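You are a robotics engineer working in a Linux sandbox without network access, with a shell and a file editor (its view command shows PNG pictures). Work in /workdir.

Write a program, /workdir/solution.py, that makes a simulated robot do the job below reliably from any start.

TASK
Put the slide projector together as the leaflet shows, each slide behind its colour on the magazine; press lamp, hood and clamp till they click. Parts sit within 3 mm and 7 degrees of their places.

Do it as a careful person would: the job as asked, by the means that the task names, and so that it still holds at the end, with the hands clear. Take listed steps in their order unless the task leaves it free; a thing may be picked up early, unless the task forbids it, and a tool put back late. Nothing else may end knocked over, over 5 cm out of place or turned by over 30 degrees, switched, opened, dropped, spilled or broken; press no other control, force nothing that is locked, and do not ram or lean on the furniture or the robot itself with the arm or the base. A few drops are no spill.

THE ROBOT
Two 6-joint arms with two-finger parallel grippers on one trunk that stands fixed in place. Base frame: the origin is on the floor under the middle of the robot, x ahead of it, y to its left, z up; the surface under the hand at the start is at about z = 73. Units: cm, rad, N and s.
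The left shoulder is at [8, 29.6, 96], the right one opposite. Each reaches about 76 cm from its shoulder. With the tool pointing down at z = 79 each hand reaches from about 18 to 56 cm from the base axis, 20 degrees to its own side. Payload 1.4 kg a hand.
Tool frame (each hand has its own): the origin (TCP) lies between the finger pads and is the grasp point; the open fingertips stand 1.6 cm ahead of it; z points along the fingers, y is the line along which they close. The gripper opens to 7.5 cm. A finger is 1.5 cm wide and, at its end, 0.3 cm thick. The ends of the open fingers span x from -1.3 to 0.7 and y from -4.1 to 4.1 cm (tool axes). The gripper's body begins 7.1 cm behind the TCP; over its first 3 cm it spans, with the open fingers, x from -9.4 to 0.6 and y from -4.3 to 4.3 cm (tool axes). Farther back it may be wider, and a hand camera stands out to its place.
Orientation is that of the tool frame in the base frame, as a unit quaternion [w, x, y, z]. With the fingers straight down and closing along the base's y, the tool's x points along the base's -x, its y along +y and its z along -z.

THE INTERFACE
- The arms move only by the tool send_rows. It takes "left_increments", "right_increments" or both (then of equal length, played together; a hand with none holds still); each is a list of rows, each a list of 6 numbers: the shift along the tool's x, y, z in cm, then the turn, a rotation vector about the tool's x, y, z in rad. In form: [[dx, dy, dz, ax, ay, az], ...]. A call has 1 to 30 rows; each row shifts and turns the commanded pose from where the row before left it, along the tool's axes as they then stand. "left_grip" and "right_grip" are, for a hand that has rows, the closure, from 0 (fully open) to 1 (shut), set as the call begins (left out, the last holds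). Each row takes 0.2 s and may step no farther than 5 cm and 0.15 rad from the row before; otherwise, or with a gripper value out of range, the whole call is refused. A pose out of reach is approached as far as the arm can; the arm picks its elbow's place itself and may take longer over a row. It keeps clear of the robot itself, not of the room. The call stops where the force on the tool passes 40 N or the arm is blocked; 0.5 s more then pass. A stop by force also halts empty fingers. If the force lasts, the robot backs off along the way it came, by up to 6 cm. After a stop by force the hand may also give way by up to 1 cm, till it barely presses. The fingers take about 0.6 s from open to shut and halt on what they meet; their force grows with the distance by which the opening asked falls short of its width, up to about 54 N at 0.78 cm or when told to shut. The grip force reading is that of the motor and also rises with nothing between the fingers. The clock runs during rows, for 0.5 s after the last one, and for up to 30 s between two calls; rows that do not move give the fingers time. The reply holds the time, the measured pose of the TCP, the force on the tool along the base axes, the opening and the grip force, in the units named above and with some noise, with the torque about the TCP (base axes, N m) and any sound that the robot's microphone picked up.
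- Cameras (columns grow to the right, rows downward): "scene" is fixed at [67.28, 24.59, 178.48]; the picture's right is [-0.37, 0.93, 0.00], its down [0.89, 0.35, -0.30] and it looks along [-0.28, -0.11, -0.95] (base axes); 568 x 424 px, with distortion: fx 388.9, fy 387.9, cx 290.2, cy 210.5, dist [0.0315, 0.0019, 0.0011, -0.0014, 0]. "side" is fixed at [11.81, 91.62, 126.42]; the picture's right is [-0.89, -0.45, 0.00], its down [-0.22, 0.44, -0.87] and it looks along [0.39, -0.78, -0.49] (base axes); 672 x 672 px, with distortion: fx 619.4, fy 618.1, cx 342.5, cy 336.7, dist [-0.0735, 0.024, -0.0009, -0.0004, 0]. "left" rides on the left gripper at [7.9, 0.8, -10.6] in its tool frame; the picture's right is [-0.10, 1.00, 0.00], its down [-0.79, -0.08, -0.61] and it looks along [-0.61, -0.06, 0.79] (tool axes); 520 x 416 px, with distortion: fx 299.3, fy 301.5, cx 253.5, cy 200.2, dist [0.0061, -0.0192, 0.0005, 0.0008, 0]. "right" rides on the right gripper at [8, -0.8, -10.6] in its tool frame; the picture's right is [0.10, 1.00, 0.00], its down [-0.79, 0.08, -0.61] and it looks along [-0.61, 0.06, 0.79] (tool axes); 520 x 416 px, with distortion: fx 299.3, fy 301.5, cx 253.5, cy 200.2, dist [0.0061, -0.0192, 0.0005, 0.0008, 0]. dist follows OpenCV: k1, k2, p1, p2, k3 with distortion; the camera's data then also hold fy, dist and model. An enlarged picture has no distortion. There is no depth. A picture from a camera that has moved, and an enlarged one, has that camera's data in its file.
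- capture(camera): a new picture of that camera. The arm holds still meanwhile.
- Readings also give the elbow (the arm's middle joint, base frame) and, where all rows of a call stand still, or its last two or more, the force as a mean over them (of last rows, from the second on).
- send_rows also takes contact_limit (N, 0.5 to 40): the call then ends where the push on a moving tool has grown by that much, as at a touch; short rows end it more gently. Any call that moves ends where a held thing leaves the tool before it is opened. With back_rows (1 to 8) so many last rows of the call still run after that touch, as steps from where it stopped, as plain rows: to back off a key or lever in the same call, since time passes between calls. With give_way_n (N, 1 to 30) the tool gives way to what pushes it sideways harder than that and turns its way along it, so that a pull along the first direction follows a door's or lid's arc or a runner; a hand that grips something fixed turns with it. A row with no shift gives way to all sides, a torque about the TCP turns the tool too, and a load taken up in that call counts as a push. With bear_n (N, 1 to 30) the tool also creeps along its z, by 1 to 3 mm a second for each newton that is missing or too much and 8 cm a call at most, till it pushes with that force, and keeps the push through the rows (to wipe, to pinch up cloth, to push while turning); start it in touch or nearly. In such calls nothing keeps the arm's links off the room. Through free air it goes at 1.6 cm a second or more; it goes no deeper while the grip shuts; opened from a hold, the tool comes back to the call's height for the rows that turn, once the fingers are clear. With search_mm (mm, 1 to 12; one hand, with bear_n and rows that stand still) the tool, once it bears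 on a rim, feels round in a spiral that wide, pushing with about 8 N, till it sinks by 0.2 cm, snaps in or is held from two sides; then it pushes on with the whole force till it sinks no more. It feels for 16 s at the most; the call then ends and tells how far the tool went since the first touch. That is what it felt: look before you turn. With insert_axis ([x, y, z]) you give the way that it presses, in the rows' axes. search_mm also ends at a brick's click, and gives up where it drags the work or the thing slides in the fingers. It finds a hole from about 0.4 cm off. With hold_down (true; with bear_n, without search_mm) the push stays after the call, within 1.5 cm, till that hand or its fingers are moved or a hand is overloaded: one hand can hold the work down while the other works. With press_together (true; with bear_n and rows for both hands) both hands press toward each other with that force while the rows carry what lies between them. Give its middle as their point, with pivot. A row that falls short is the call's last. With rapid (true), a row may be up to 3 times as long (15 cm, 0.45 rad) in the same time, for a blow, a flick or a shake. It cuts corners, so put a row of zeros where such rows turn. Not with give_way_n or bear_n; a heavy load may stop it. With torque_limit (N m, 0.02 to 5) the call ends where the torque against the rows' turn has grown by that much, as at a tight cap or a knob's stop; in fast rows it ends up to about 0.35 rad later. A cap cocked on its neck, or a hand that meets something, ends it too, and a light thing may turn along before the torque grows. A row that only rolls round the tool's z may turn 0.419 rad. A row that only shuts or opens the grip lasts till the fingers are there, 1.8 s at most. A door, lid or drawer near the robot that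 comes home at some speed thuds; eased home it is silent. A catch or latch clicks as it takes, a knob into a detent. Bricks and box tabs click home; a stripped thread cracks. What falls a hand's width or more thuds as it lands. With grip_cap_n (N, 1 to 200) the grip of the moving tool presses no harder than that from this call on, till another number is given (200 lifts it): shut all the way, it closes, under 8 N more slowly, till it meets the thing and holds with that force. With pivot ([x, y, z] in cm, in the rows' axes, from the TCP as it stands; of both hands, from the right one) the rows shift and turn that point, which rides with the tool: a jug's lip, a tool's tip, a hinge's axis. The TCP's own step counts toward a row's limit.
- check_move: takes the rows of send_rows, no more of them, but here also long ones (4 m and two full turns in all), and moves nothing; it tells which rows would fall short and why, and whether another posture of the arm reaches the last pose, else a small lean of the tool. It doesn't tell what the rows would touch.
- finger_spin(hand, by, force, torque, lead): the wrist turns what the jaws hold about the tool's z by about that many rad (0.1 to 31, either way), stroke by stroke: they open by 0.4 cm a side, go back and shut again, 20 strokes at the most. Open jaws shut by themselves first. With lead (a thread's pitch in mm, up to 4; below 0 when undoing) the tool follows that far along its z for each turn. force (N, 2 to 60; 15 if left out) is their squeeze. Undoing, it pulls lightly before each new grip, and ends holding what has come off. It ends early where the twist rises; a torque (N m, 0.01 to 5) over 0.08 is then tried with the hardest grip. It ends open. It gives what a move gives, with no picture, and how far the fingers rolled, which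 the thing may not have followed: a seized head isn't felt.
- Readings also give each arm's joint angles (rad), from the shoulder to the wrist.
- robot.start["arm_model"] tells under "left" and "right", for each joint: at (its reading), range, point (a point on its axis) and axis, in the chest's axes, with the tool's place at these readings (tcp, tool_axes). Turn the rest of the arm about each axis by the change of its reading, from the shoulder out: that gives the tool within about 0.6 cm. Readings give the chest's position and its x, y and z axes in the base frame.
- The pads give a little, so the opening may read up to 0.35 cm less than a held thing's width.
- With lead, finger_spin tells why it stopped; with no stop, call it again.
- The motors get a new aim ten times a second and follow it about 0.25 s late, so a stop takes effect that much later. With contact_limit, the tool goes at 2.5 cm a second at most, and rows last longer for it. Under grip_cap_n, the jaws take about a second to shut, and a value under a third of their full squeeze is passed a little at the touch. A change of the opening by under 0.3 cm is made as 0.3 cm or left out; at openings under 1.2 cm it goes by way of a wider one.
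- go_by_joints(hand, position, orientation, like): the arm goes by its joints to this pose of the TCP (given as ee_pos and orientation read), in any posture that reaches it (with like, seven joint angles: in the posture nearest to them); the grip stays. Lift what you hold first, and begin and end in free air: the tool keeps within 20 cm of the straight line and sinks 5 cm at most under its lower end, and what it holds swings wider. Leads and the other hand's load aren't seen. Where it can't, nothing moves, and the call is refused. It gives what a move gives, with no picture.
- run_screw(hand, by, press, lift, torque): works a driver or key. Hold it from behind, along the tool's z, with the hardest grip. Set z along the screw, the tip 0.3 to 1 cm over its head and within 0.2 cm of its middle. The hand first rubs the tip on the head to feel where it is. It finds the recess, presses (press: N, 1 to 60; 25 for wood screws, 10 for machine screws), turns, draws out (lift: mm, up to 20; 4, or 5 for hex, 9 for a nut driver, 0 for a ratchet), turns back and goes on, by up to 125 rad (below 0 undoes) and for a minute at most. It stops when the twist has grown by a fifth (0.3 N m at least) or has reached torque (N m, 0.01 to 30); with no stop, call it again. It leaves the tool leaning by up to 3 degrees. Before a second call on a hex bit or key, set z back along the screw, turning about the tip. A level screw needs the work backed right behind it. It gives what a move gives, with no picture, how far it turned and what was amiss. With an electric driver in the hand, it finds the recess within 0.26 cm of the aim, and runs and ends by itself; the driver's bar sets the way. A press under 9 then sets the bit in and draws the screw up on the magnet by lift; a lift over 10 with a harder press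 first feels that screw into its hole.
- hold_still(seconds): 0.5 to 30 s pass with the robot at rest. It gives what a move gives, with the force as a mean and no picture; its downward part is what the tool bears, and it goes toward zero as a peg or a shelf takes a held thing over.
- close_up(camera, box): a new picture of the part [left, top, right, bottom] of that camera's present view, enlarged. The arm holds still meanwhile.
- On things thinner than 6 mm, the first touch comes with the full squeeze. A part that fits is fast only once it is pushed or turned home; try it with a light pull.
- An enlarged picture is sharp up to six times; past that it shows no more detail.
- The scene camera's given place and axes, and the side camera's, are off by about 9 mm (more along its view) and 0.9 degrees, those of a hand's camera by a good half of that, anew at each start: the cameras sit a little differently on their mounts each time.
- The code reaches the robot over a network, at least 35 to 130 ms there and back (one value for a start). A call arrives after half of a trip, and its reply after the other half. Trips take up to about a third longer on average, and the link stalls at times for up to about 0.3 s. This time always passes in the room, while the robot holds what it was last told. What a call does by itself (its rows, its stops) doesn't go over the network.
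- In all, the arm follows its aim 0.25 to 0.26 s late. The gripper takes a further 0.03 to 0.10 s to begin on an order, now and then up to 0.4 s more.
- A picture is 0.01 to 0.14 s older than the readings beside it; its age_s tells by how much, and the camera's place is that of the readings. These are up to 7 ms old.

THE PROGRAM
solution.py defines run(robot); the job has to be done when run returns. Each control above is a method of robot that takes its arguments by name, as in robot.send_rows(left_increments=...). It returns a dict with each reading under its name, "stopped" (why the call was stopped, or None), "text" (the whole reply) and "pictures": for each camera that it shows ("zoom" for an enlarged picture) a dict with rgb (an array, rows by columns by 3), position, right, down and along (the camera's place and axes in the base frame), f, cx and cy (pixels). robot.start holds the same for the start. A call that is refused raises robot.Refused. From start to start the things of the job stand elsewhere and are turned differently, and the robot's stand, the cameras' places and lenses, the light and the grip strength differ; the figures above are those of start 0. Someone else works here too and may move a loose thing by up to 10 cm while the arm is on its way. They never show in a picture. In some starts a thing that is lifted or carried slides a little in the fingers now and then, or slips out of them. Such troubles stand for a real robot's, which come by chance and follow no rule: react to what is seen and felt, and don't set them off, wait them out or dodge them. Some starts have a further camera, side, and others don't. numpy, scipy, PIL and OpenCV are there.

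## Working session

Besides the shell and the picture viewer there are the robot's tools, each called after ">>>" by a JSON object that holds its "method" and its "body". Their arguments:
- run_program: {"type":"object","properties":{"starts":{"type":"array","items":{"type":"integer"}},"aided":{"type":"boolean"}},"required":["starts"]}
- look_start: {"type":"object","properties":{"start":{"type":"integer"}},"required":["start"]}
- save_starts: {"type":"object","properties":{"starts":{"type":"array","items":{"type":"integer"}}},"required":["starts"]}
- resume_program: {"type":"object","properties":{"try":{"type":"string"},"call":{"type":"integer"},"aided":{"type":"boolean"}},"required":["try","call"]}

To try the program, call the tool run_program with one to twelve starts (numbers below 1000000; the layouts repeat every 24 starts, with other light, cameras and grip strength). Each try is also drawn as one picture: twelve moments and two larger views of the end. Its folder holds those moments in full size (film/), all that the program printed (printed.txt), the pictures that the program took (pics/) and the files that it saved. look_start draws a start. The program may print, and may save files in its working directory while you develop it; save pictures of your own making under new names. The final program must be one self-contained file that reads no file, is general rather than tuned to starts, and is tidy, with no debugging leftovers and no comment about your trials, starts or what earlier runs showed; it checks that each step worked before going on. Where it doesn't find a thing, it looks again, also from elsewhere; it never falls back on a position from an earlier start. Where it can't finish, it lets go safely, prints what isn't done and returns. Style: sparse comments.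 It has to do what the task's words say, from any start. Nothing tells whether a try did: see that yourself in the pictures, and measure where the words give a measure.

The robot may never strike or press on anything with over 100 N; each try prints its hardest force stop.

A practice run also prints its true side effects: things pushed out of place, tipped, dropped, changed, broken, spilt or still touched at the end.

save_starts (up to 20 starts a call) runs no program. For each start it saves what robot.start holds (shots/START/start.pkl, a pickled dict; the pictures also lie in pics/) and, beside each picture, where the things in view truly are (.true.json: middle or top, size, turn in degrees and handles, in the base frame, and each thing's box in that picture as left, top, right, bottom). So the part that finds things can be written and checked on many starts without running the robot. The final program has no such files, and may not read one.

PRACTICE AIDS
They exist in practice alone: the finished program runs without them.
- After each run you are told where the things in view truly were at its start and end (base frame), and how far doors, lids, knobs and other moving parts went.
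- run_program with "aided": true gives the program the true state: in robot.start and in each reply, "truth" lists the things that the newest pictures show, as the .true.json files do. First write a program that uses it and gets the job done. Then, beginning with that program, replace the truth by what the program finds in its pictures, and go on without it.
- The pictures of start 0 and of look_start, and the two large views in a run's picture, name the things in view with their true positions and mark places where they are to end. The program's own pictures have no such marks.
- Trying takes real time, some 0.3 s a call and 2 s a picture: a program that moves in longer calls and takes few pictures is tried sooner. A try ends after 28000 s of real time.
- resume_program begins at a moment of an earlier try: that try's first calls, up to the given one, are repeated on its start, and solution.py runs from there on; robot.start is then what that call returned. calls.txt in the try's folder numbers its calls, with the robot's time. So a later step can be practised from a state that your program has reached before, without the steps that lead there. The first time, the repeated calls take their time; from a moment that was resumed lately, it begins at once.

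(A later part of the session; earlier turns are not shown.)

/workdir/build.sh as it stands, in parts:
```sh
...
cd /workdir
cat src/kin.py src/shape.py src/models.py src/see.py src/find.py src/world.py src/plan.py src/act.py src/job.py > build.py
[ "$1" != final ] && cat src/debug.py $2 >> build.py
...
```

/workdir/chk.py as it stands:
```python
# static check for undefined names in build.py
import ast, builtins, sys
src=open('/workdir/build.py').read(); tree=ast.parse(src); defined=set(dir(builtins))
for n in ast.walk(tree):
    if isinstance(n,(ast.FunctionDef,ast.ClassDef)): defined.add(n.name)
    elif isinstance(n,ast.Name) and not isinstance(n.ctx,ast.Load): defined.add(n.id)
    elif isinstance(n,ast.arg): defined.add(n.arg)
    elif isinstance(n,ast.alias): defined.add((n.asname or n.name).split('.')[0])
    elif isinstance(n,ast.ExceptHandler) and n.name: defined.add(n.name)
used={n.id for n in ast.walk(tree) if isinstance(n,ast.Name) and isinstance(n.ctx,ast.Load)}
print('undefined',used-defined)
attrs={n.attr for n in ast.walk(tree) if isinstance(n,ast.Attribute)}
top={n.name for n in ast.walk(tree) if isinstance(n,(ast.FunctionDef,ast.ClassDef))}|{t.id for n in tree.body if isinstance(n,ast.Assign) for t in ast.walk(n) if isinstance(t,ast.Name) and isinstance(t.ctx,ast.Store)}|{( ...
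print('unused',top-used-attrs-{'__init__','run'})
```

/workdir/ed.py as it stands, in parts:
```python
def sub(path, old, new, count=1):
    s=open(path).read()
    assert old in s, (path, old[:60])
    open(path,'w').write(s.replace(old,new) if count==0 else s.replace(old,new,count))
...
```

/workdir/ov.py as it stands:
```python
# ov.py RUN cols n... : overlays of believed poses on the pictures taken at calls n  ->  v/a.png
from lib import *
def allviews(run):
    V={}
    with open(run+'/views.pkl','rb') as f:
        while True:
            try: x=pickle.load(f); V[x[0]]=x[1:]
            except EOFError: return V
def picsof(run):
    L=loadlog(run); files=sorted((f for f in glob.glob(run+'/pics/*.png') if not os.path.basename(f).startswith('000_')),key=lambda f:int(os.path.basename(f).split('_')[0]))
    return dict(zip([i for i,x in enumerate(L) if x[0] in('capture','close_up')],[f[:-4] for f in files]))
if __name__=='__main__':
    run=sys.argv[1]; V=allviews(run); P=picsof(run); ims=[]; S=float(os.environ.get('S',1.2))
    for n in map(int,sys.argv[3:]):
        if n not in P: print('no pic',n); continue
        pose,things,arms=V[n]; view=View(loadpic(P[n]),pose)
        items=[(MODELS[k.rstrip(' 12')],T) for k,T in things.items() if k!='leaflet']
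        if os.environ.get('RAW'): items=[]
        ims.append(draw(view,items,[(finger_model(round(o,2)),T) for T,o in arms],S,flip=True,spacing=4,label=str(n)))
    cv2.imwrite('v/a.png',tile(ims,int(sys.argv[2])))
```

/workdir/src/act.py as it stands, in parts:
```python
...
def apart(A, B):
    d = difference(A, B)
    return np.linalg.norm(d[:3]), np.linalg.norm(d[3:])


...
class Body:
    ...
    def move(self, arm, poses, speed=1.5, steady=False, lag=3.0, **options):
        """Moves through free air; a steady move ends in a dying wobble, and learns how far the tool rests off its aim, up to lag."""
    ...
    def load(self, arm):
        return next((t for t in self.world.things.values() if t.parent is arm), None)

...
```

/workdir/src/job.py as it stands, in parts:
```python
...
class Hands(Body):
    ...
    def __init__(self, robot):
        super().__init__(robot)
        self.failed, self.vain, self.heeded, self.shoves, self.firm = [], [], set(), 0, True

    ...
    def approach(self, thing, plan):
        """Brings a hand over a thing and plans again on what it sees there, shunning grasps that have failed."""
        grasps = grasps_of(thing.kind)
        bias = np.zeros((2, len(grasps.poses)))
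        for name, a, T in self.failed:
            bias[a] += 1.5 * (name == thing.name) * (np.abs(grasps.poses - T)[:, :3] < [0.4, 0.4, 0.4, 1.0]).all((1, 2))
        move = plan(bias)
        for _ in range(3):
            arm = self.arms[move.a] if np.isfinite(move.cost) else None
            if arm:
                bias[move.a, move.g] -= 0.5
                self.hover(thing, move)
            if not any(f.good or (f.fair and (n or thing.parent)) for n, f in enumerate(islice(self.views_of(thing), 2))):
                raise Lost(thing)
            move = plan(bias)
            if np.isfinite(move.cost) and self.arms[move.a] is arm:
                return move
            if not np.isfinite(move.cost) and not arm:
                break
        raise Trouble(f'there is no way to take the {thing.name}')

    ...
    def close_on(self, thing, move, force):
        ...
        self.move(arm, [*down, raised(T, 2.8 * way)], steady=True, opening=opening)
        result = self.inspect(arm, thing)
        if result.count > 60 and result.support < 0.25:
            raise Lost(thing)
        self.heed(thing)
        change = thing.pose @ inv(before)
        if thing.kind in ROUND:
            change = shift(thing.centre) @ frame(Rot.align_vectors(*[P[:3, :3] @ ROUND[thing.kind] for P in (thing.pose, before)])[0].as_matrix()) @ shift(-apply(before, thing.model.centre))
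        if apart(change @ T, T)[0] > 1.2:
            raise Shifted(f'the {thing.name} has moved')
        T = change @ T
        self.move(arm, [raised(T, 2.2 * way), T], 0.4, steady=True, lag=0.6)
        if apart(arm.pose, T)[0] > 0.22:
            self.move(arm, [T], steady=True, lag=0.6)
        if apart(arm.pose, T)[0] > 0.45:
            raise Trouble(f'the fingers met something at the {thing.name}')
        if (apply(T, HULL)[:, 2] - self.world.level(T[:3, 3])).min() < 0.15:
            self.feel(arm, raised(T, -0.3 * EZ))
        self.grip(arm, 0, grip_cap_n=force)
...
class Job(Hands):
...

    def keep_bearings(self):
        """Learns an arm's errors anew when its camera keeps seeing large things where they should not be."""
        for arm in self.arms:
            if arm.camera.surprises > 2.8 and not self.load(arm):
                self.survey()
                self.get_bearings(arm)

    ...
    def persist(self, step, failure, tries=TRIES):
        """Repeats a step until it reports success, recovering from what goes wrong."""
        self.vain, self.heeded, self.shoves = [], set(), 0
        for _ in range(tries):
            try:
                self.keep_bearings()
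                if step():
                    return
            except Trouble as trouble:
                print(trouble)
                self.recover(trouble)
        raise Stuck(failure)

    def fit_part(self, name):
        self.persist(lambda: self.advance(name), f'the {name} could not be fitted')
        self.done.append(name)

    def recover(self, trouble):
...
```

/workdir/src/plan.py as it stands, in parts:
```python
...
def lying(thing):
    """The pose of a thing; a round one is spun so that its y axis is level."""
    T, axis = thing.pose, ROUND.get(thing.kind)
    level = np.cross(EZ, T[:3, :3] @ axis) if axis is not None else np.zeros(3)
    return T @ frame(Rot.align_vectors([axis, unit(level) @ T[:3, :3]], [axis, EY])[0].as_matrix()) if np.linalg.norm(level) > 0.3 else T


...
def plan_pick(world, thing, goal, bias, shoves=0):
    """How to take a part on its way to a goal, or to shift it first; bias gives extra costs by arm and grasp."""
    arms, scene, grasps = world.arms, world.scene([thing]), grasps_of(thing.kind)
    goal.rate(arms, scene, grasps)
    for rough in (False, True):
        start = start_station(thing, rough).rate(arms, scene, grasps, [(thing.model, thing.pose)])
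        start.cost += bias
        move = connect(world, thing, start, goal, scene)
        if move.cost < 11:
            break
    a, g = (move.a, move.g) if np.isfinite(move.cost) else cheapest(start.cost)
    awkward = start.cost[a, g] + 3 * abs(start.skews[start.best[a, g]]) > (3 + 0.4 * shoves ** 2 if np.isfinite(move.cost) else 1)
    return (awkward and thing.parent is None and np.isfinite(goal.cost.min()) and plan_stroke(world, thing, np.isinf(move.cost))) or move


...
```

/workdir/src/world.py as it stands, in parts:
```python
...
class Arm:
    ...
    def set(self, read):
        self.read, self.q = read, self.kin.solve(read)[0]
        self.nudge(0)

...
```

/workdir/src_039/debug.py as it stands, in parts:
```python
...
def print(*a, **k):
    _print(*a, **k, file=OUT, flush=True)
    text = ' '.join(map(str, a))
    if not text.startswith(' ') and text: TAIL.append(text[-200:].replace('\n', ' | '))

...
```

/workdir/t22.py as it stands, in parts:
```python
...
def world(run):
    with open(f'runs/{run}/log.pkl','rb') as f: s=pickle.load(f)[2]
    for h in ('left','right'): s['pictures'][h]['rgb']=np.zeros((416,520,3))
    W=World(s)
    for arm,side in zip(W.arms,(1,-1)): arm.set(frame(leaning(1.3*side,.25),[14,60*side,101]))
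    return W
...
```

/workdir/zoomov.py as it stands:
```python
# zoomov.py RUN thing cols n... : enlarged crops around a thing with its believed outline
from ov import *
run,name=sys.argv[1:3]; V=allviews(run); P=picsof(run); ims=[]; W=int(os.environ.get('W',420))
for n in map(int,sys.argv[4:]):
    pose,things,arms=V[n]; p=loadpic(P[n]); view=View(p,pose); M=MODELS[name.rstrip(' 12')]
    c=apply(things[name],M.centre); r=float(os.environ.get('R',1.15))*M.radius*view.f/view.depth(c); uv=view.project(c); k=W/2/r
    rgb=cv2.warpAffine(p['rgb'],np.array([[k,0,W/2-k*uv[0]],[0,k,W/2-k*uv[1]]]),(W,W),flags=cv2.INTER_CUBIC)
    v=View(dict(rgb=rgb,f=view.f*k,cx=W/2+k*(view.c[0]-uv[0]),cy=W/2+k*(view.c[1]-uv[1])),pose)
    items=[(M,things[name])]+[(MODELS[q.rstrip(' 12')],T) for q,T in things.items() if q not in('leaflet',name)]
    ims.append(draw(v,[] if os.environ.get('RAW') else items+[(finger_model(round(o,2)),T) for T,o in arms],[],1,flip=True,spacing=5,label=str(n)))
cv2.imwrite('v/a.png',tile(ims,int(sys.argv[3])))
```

```bash
cd /workdir; grep -c 'clamp has moved' runs/039*/trace.txt | grep -v ':0'; grep -B4 -A8 'slipped out' runs/023*/trace.txt runs/022*/trace.txt | grep -v '@\|\*' | sed 's/  */ /g; s/runs.//; s/.trace.txt//' | cut -c1-150
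```

```text
runs/039_start121/trace.txt:8
023_start51- #291 t=657.1 r n=21 [65.38, -19.54, 76.87] F[0.7, 0.3, 0.3] op=4.68/0.0 
023_start51- #292 t=658.8 r n=2 [65.35, -19.45, 76.83] F[-3.1, -0.6, -0.3] op=3.64/26.5 
023_start51- #293 t=660.2 r n=3 [65.08, -19.46, 78.27] F[-0.8, -0.1, -0.9] op=3.64/26.3 
023_start51- #294 t=663.1 r n=9 [64.98, -19.6, 82.53] F[-0.3, 0.2, -0.6] op=0.0/0.0 stopped in row 5 (right hand): the held thing left the tool; the c
023_start51:the clamp slipped out of the fingers
023_start51- #295 t=669.0 r n=25 [14.64, -61.35, 101.79] F[0.7, -0.2, 1.0] op=0.0/0.1 
023_start51-found clamp[ 66.1 -20.5 74. ] missing []
023_start51- in_seat False [31.55 -6.11 92.36] [27.82 31.06 0.85]
023_start51- approach (call 302)
--
023_start65- #219 t=497.0 l n=20 [61.04, 43.2, 83.84] F[1.2, -0.8, 0.7] op=3.73/0.0 
023_start65- #220 t=498.6 l n=2 [61.02, 43.2, 83.83] F[0.4, -0.3, 1.0] op=2.97/26.2 
023_start65- #221 t=500.2 l n=4 [60.83, 43.14, 85.51] F[3.6, 1.0, -1.5] op=2.97/26.5 
023_start65- #222 t=503.1 l n=8 [61.07, 43.45, 93.04] F[-2.0, -0.9, -0.7] op=0.0/25.8 stopped in row 6 (left hand): the held thing left the tool; the 
023_start65:the hood slipped out of the fingers
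023_start65- #223 t=507.8 l n=19 [14.14, 61.81, 101.47] F[0.4, -1.1, -0.1] op=0.0/26.4 
023_start65- #224 t=513.6 r n=25 [13.27, -60.35, 101.67] F[0.7, 0.5, -0.1] op=7.5/0.1 
023_start65-found hood[58.7 44. 78.2] missing []
023_start65- in_seat False [ 31.31 -2.12 106.02] [-36.82 7.8 0.85]
--
022_start55- #397 t=818.2 l n=21 [48.62, -7.12, 76.78] F[-0.6, 0.9, -0.6] op=4.75/0.2 
022_start55- #398 t=819.8 l n=2 [48.74, -7.16, 76.96] F[2.0, -3.1, 1.2] op=3.65/28.6 
022_start55- #399 t=821.4 l n=4 [48.41, -6.83, 78.26] F[-0.9, 0.5, -1.5] op=3.65/28.9 
022_start55- #400 t=824.6 l n=9 [48.45, -6.8, 85.67] F[0.3, -0.3, 0.6] op=0.0/38.7 stopped in row 7 (left hand): the held thing left the tool; the com
022_start55:the lens slipped out of the fingers
022_start55- #401 t=831.3 l n=29 [14.32, 60.32, 101.55] F[0.0, 1.1, 0.5] op=0.0/38.9 
022_start55- #402 t=836.5 r n=22 [13.97, -61.62, 102.19] F[1.1, 0.1, 0.9] op=7.49/0.1 
022_start55-found lens[47.6 -6.9 75.1] missing []
022_start55- in_seat False [20.71 -4.25 25.34] [ 3.3 -15.91 2.04]
--
022_start57- #318 t=681.3 r n=20 [61.2, -20.39, 76.25] F[-1.4, 0.6, 0.3] op=6.26/0.0 
022_start57- #319 t=682.9 r n=2 [61.26, -20.37, 76.32] F[1.0, 0.1, 1.7] op=5.16/28.9 
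022_start57- #320 t=684.3 r n=3 [61.07, -20.35, 77.96] F[4.0, -0.8, -0.8] op=5.16/29.1 
022_start57- #321 t=687.3 r n=8 [61.0, -20.29, 86.22] F[-2.9, 0.1, -0.4] op=2.16/0.0 stopped in row 8 (right hand): the held thing left the tool; the 
022_start57:the clamp slipped out of the fingers
022_start57- #322 t=693.2 l n=24 [13.89, 60.23, 101.09] F[0.1, -0.6, -1.4] op=7.48/0.0 
022_start57- #323 t=698.7 r n=23 [14.33, -61.02, 101.67] F[-0.1, 0.2, 0.9] op=0.0/0.2 
022_start57-found clamp[ 61.8 -20.4 75.1] missing []
022_start57- in_seat False [30.05 -5.06 96.91] [22.93 28.22 1.93]
```

```bash
cd /workdir; awk '/== clamp/{f=1} /== magazine/{f=0} f' runs/039_start121/trace.txt | sed 's/  */ /g; s/ [a-z 12]*[?!]* [0-9.]*\/[0-9]*\/c[0-9]* d=[0-9.,]*;//g' | grep -v ' #\|approach\|close_on\|in_seat F' | uniq | cut -c1-110 | head -40
```

```text
 == clamp (call 392, t=804.5)
 plan_pick R g=83 w=5.38 cost=7.67 skew=0 tilts 34>53 via [ 55.56 -25.21 75.03] up [-1. 0. 0.] 1.5s
 plan_pick R g=83 w=5.38 cost=7.67 skew=0 tilts 34>53 via [ 55.56 -25.21 75.03] up [-1. 0. 0.] 1.4s
 @394 *clamp 0.63/145/c5 d=1.77,1.1
 plan_pick R g=83 w=5.38 cost=7.40 skew=0 tilts 33>53 via [ 55.56 -25.21 75.03] up [-1. 0. 0.] 1.4s
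 @396 r *clamp 0.59/236/c15 d=2.21,1.9
the clamp has moved
 plan_pick R g=83 w=5.38 cost=7.66 skew=0 tilts 33>53 via [ 55.56 -25.21 75.03] up [-1. 0. 0.] 1.4s
 plan_pick R g=275 w=5.38 cost=7.92 skew=0 tilts 33>53 via [ 55.56 -25.21 75.03] up [-1. 0. 0.] 1.4s
 @399 *clamp 0.64/143/c6 d=2.16,1.8
 plan_pick R g=275 w=5.38 cost=8.09 skew=0 tilts 33>53 via [ 55.56 -25.21 75.03] up [-1. 0. 0.] 1.4s
 @402 r *clamp 0.59/243/c15 d=2.20,1.8
the clamp has moved
 plan_pick R g=83 w=5.38 cost=7.66 skew=0 tilts 33>53 via [ 55.56 -25.21 75.03] up [-1. 0. 0.] 1.4s
 plan_pick R g=1196 w=0.70 cost=8.63 skew=0 tilts 33>53 via [ 55.23 -24.64 75.03] up [-1. 0. 0.] 1.3s
 @406 *clamp 0.63/143/c6 d=2.17,1.7
 plan_pick R g=1196 w=0.70 cost=8.41 skew=0 tilts 33>53 via [ 55.23 -24.64 75.03] up [-1. 0. 0.] 1.3s
 @409 r *clamp 0.59/255/c14 d=2.17,1.4
the clamp has moved
 plan_pick R g=83 w=5.38 cost=7.66 skew=0 tilts 33>53 via [ 55.56 -25.21 75.03] up [-1. 0. 0.] 1.4s
 plan_pick R g=1628 w=0.70 cost=8.69 skew=0 tilts 33>53 via [ 55.56 -25.21 75.03] up [-1. 0. 0.] 1.4s
 @413 *clamp 0.64/143/c6 d=2.10,1.3
 plan_pick R g=1628 w=0.70 cost=8.59 skew=0 tilts 33>53 via [ 55.56 -25.21 75.03] up [-1. 0. 0.] 1.4s
 @416 r *clamp 0.54/298/c13 d=2.06,1.0
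the clamp has moved
 plan_pick R g=83 w=5.38 cost=7.66 skew=0 tilts 33>53 via [ 55.56 -25.21 75.03] up [-1. 0. 0.] 1.5s
 plan_pick R g=83 w=5.38 cost=9.16 skew=0 tilts 33>53 via [ 55.56 -25.21 75.03] up [-1. 0. 0.] 1.4s
 @419 *clamp 0.64/142/c5 d=2.02,1.0
 plan_pick R g=83 w=5.38 cost=8.99 skew=0 tilts 33>53 via [ 55.56 -25.21 75.03] up [-1. 0. 0.] 1.5s
 @422 r *clamp 0.53/190/c14 d=1.37,2.9
the clamp has moved
 plan_pick R g=83 w=5.38 cost=8.35 skew=0 tilts 30>53 via [ 55.56 -25.21 75.03] up [-1. 0. 0.] 1.8s
 plan_pick R g=1196 w=0.70 cost=10.69 skew=0 tilts 30>53 via [ 55.23 -24.64 75.03] up [-1. 0. 0.] 1.9s
 @425 *clamp 0.63/143/c13 d=1.25,2.6
 plan_pick R g=1196 w=0.70 cost=9.91 skew=0 tilts 33>53 via [ 55.23 -24.64 75.03] up [-1. 0. 0.] 2.0s
 @428 r *clamp 0.59/256/c4 d=1.99,1.2
the clamp has moved
 plan_pick R g=83 w=5.38 cost=7.66 skew=0 tilts 33>53 via [ 55.56 -25.21 75.03] up [-1. 0. 0.] 1.5s
 plan_pick R g=275 w=5.38 cost=9.46 skew=0 tilts 33>53 via [ 55.56 -25.21 75.03] up [-1. 0. 0.] 1.5s
 @432 *clamp 0.64/142/c5 d=1.98,1.2
```

```bash
cd /workdir; awk '/== clamp/{f=1} /== magazine/{f=0} f' runs/039_start121/trace.txt | sed 's/  */ /g; s/ [a-z 12]*[?!]* [0-9.]*\/[0-9]*\/c[0-9]* d=[0-9.,]*;//g' | grep -v ' #\|approach\|close_on\|in_seat F\|plan_pick' | uniq | cut -c1-110 | tail -n +21 | head -16; W=400 R=1.6 python zoomov.py runs/039_start121 "clamp" 3 394 396 399 402 422 428 2>&1 | tail -3
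```

```text
 @434 r *clamp 0.59/286/c13 d=2.03,1.0
the clamp has moved
 @438 *clamp 0.65/143/c5 d=1.97,0.9
 @441 r *clamp 0.54/277/c12 d=1.99,0.3
the clamp has moved
 plan stroke R [-5. -8.66 0. ] F=5.5 tilt 30 cost=1.20 5.1s
 @445 *clamp 0.61/287/c1 d=0.14,0.4
 plan stroke R [-9.4 -3.42 0. ] F=5.5 tilt 55 cost=0.74 5.5s
shove clamp F=5.5 [ 65. -17.5 74.5] to [ 56.6 -21.4 74.5] by 27
 stock @461
 *slide tra 0.63/587/c0 d=0.86,0.4
 *optics tr 0.76/447/c3 d=0.03,0.0
 *projector 0.50/706/c0 d=0.01,0.0
found clamp[ 64.7 -17.8 74. ] missing []
 @464 *clamp 0.56/305/c7 d=0.81,1.0
 @467 r *clamp 0.64/209/c1 d=0.20,0.6
```

View /workdir/v/a.png

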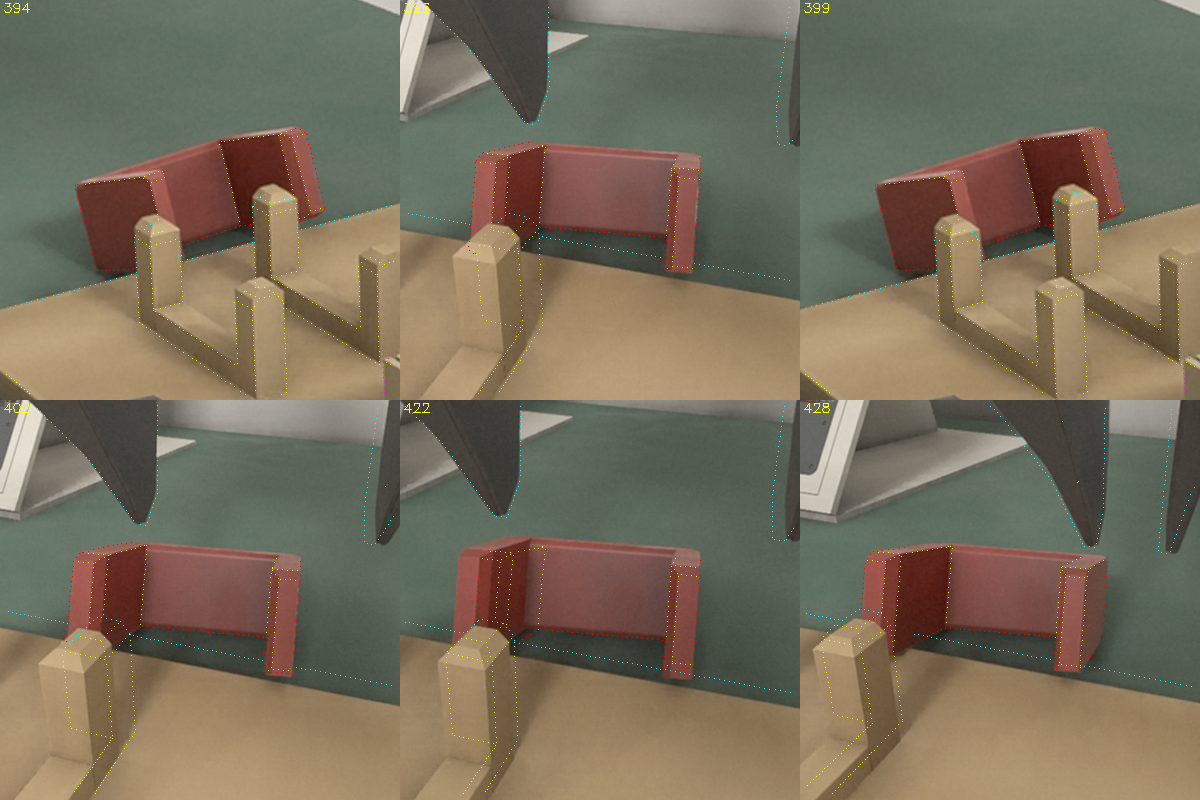

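```bash
cd /workdir; grep -n -o '@[0-9]* [lrt][a-z]* \|slide tra[?!]* [0-9.]*/[0-9]*/c[0-9]* d=[0-9.,]*\|== [a-z]*\|stock @[0-9]*\|close_on\|set_in' runs/039_start121/trace.txt | awk -F: '{if ($1!=p) printf "\n"; printf "%s ", $2; p=$1}' | grep 'slide\|==' | awk '/== hood/{f=1} f' | head -30
```

```text
== hood 
slide tra 0.64/574/c0 d=0.01,0.0 
== lens 
@366 r  slide tra 0.76/365/c2 d=0.25,0.3 
@374 r  slide tra 0.85/46/c1 d=0.22,0.3 
@378 l  slide tra 0.62/382/c2 d=0.11,0.2 
@382 l  slide tra 0.63/295/c1 d=0.05,0.1 
@392 l  slide tra 0.63/384/c0 d=0.04,0.1 
== clamp 
@394 l  slide tra 0.62/447/c0 d=0.02,0.0 
@399 l  slide tra 0.62/440/c0 d=0.01,0.0 
@406 l  slide tra 0.61/451/c0 d=0.01,0.0 
@413 l  slide tra 0.61/441/c0 d=0.01,0.0 
@419 l  slide tra 0.61/449/c0 d=0.01,0.0 
@425 l  slide tra 0.62/448/c0 d=0.01,0.0 
@432 l  slide tra 0.61/442/c0 d=0.01,0.0 
@438 l  slide tra 0.61/444/c0 d=0.01,0.0 
@445 r  slide tra 0.59/330/c5 d=0.62,0.8 
slide tra 0.63/587/c0 d=0.86,0.4 
@464 r  slide tra 0.73/419/c4 d=0.55,0.5 
@475 r  slide tra 0.66/377/c3 d=0.38,0.4 
@476 l  slide tra 0.78/253/c2 d=0.93,0.8 
@479 r  slide tra 0.58/61/c1 d=0.15,0.1 
@480 l  slide tra 0.66/380/c0 d=0.07,0.0 
@488 r  slide tra 0.70/493/c10 d=0.81,0.7 
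@490 r  slide tra 0.68/322/c3 d=0.13,0.1 
@495 r  slide tra 0.73/347/c3 d=0.36,0.5 
@499 r  slide tra 0.87/163/c2 d=0.12,0.4 
@500 l  slide tra 0.85/158/c2 d=0.49,0.4 
@503 r  slide tra 0.78/76/c1 d=0.03,0.2 
```

```bash
cd /workdir; python - <<'E'
from ed import *
J,P,W,A='src/job.py','src/plan.py','src/world.py','src/act.py'
sub(J,'''        move = plan(bias)
        for _ in range(3):
            arm = self.arms[move.a] if np.isfinite(move.cost) else None
''','''        move = plan(bias)
        if self.eyed == (self.arms[move.a], self.world.looks) and np.isfinite(move.cost):
            return move
        for _ in range(3):
            arm = self.arms[move.a] if np.isfinite(move.cost) else None
''')
sub(J,'''        if apart(change @ T, T)[0] > 1.2:
''','''        if apart(change @ T, T)[0] > 1.2:
            self.eyed = arm, self.world.looks
''')
sub(J,"self.failed, self.vain, self.heeded, self.shoves, self.firm = [], [], set(), 0, True","self.failed, self.vain, self.heeded, self.shoves, self.firm, self.eyed = [], [], set(), 0, True, None")
sub(J,'''    def keep_bearings(self):
        """Learns an arm's errors anew when its camera keeps seeing large things where they should not be."""
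        for arm in self.arms:
            if arm.camera.surprises > 2.8 and not self.load(arm):
''','''    def keep_bearings(self, doubtful):
        """Learns an arm's errors anew if in doubt, or when its camera keeps seeing large things where they should not be."""
        for arm in self.arms:
            if (doubtful or arm.camera.surprises > 2.8) and not self.load(arm):
''')
sub(J,'''        self.vain, self.heeded, self.shoves = [], set(), 0
        for _ in range(tries):
            try:
                self.keep_bearings()
                if step():
                    return
            except Trouble as trouble:
                print(trouble)
                self.recover(trouble)
''','''        self.vain, self.heeded, self.shoves = [], set(), 0
        for n in range(tries):
            try:
                self.keep_bearings(n % 8 == 7)
                if step():
                    return
            except Trouble as trouble:
                print(trouble)
                self.recover(trouble)
''')
sub(P,'''        start.cost += bias
''','''        pads = (start.poses[start.best] - lying(thing)) @ grasps.poses @ [0, 0, 0.7, 1]
        start.cost += bias + 0.6 * np.linalg.norm(pads, axis=-1) * (start.skews[start.best] != 0)
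''')
E
cat build.sh; cat > b3.py <<'E'
def go(self):
    self.fit_part('lens')
E
python resume.py 039_start142 299 b3.py && python chk.py
```

```text
#!/bin/bash
# build.sh [dev|final] [extra file]
cd /workdir
cat src/kin.py src/shape.py src/models.py src/see.py src/find.py src/world.py src/plan.py src/act.py src/job.py > build.py
[ "$1" != final ] && cat src/debug.py $2 >> build.py
python -c "import ast;ast.parse(open('/workdir/build.py').read())" && cp build.py solution.py && wc -l solution.py
2721 solution.py
DIVERGED at 166 close_up send_rows
undefined set()
unused {'__getattr__', '__getitem__'}
```

```bash
cd /workdir; rm -f runs/039_start142/state299.pkl; ./build.sh dev && python chk.py; export OMP_NUM_THREADS=1 OPENBLAS_NUM_THREADS=1; python t4.py 5 16 18 21 23 & python t2.py 1 16 18 22; wait
```

```text
2699 solution.py
undefined set()
unused {'__getattr__', '__getitem__'}
5 x=48 pull [-11.  -2.] L w=0.8 c=1.0 tilt=45 |  lamp*!4.9 hood*~14.2 clam*5.4 8s
16 x=41 pull [-9. -2.] R w=0.8 c=0.4 tilt=30 |  lamp*!4.6 hood~8.2 4s
18 x=43 pull [-11.   0.] L w=0.8 c=0.4 tilt=30 |  cond*5.3 hood~8.4 lens!4.0 clam*8.2 7s
21 x=44 pull [-7.  0.] R w=0.8 c=0.5 tilt=30 |  lamp*!7.2 hood~5.1 clam*9.1 7s
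23 x=48 pull [-7.  4.] L w=0.8 c=0.4 tilt=30 |  hood~5.9 clam*12.4 maga*3.8 9s
Traceback (most recent call last):
  File "/workdir/t2.py", line 9, in <module>
    t=time.time(); v=mosaic(s); S=Survey(v); W=World(startof(s)); assert np.allclose(W.overhead.pose,v.pose,atol=.02); RES={}; oa=W.adopt; W.adopt=lambda v,c,n,r:(RES.update({n:r}),oa(v,c,n,r))[1]; W.take_stock(S); F=W.things; t=time.time()-t
                     ~~~~~~^^^
  File "/workdir/lib.py", line 21, in mosaic
    wide = loadpic(d + '004_scene') if os.path.exists(d + '004_scene.png') else loadpic(sorted(glob.glob(d + '*_scene.png'))[1])
                                                                                        ~~~~~~~~~~~~~~~~~~~~~~~~~~~~~~~~~~~~^^^
IndexError: list index out of range
```

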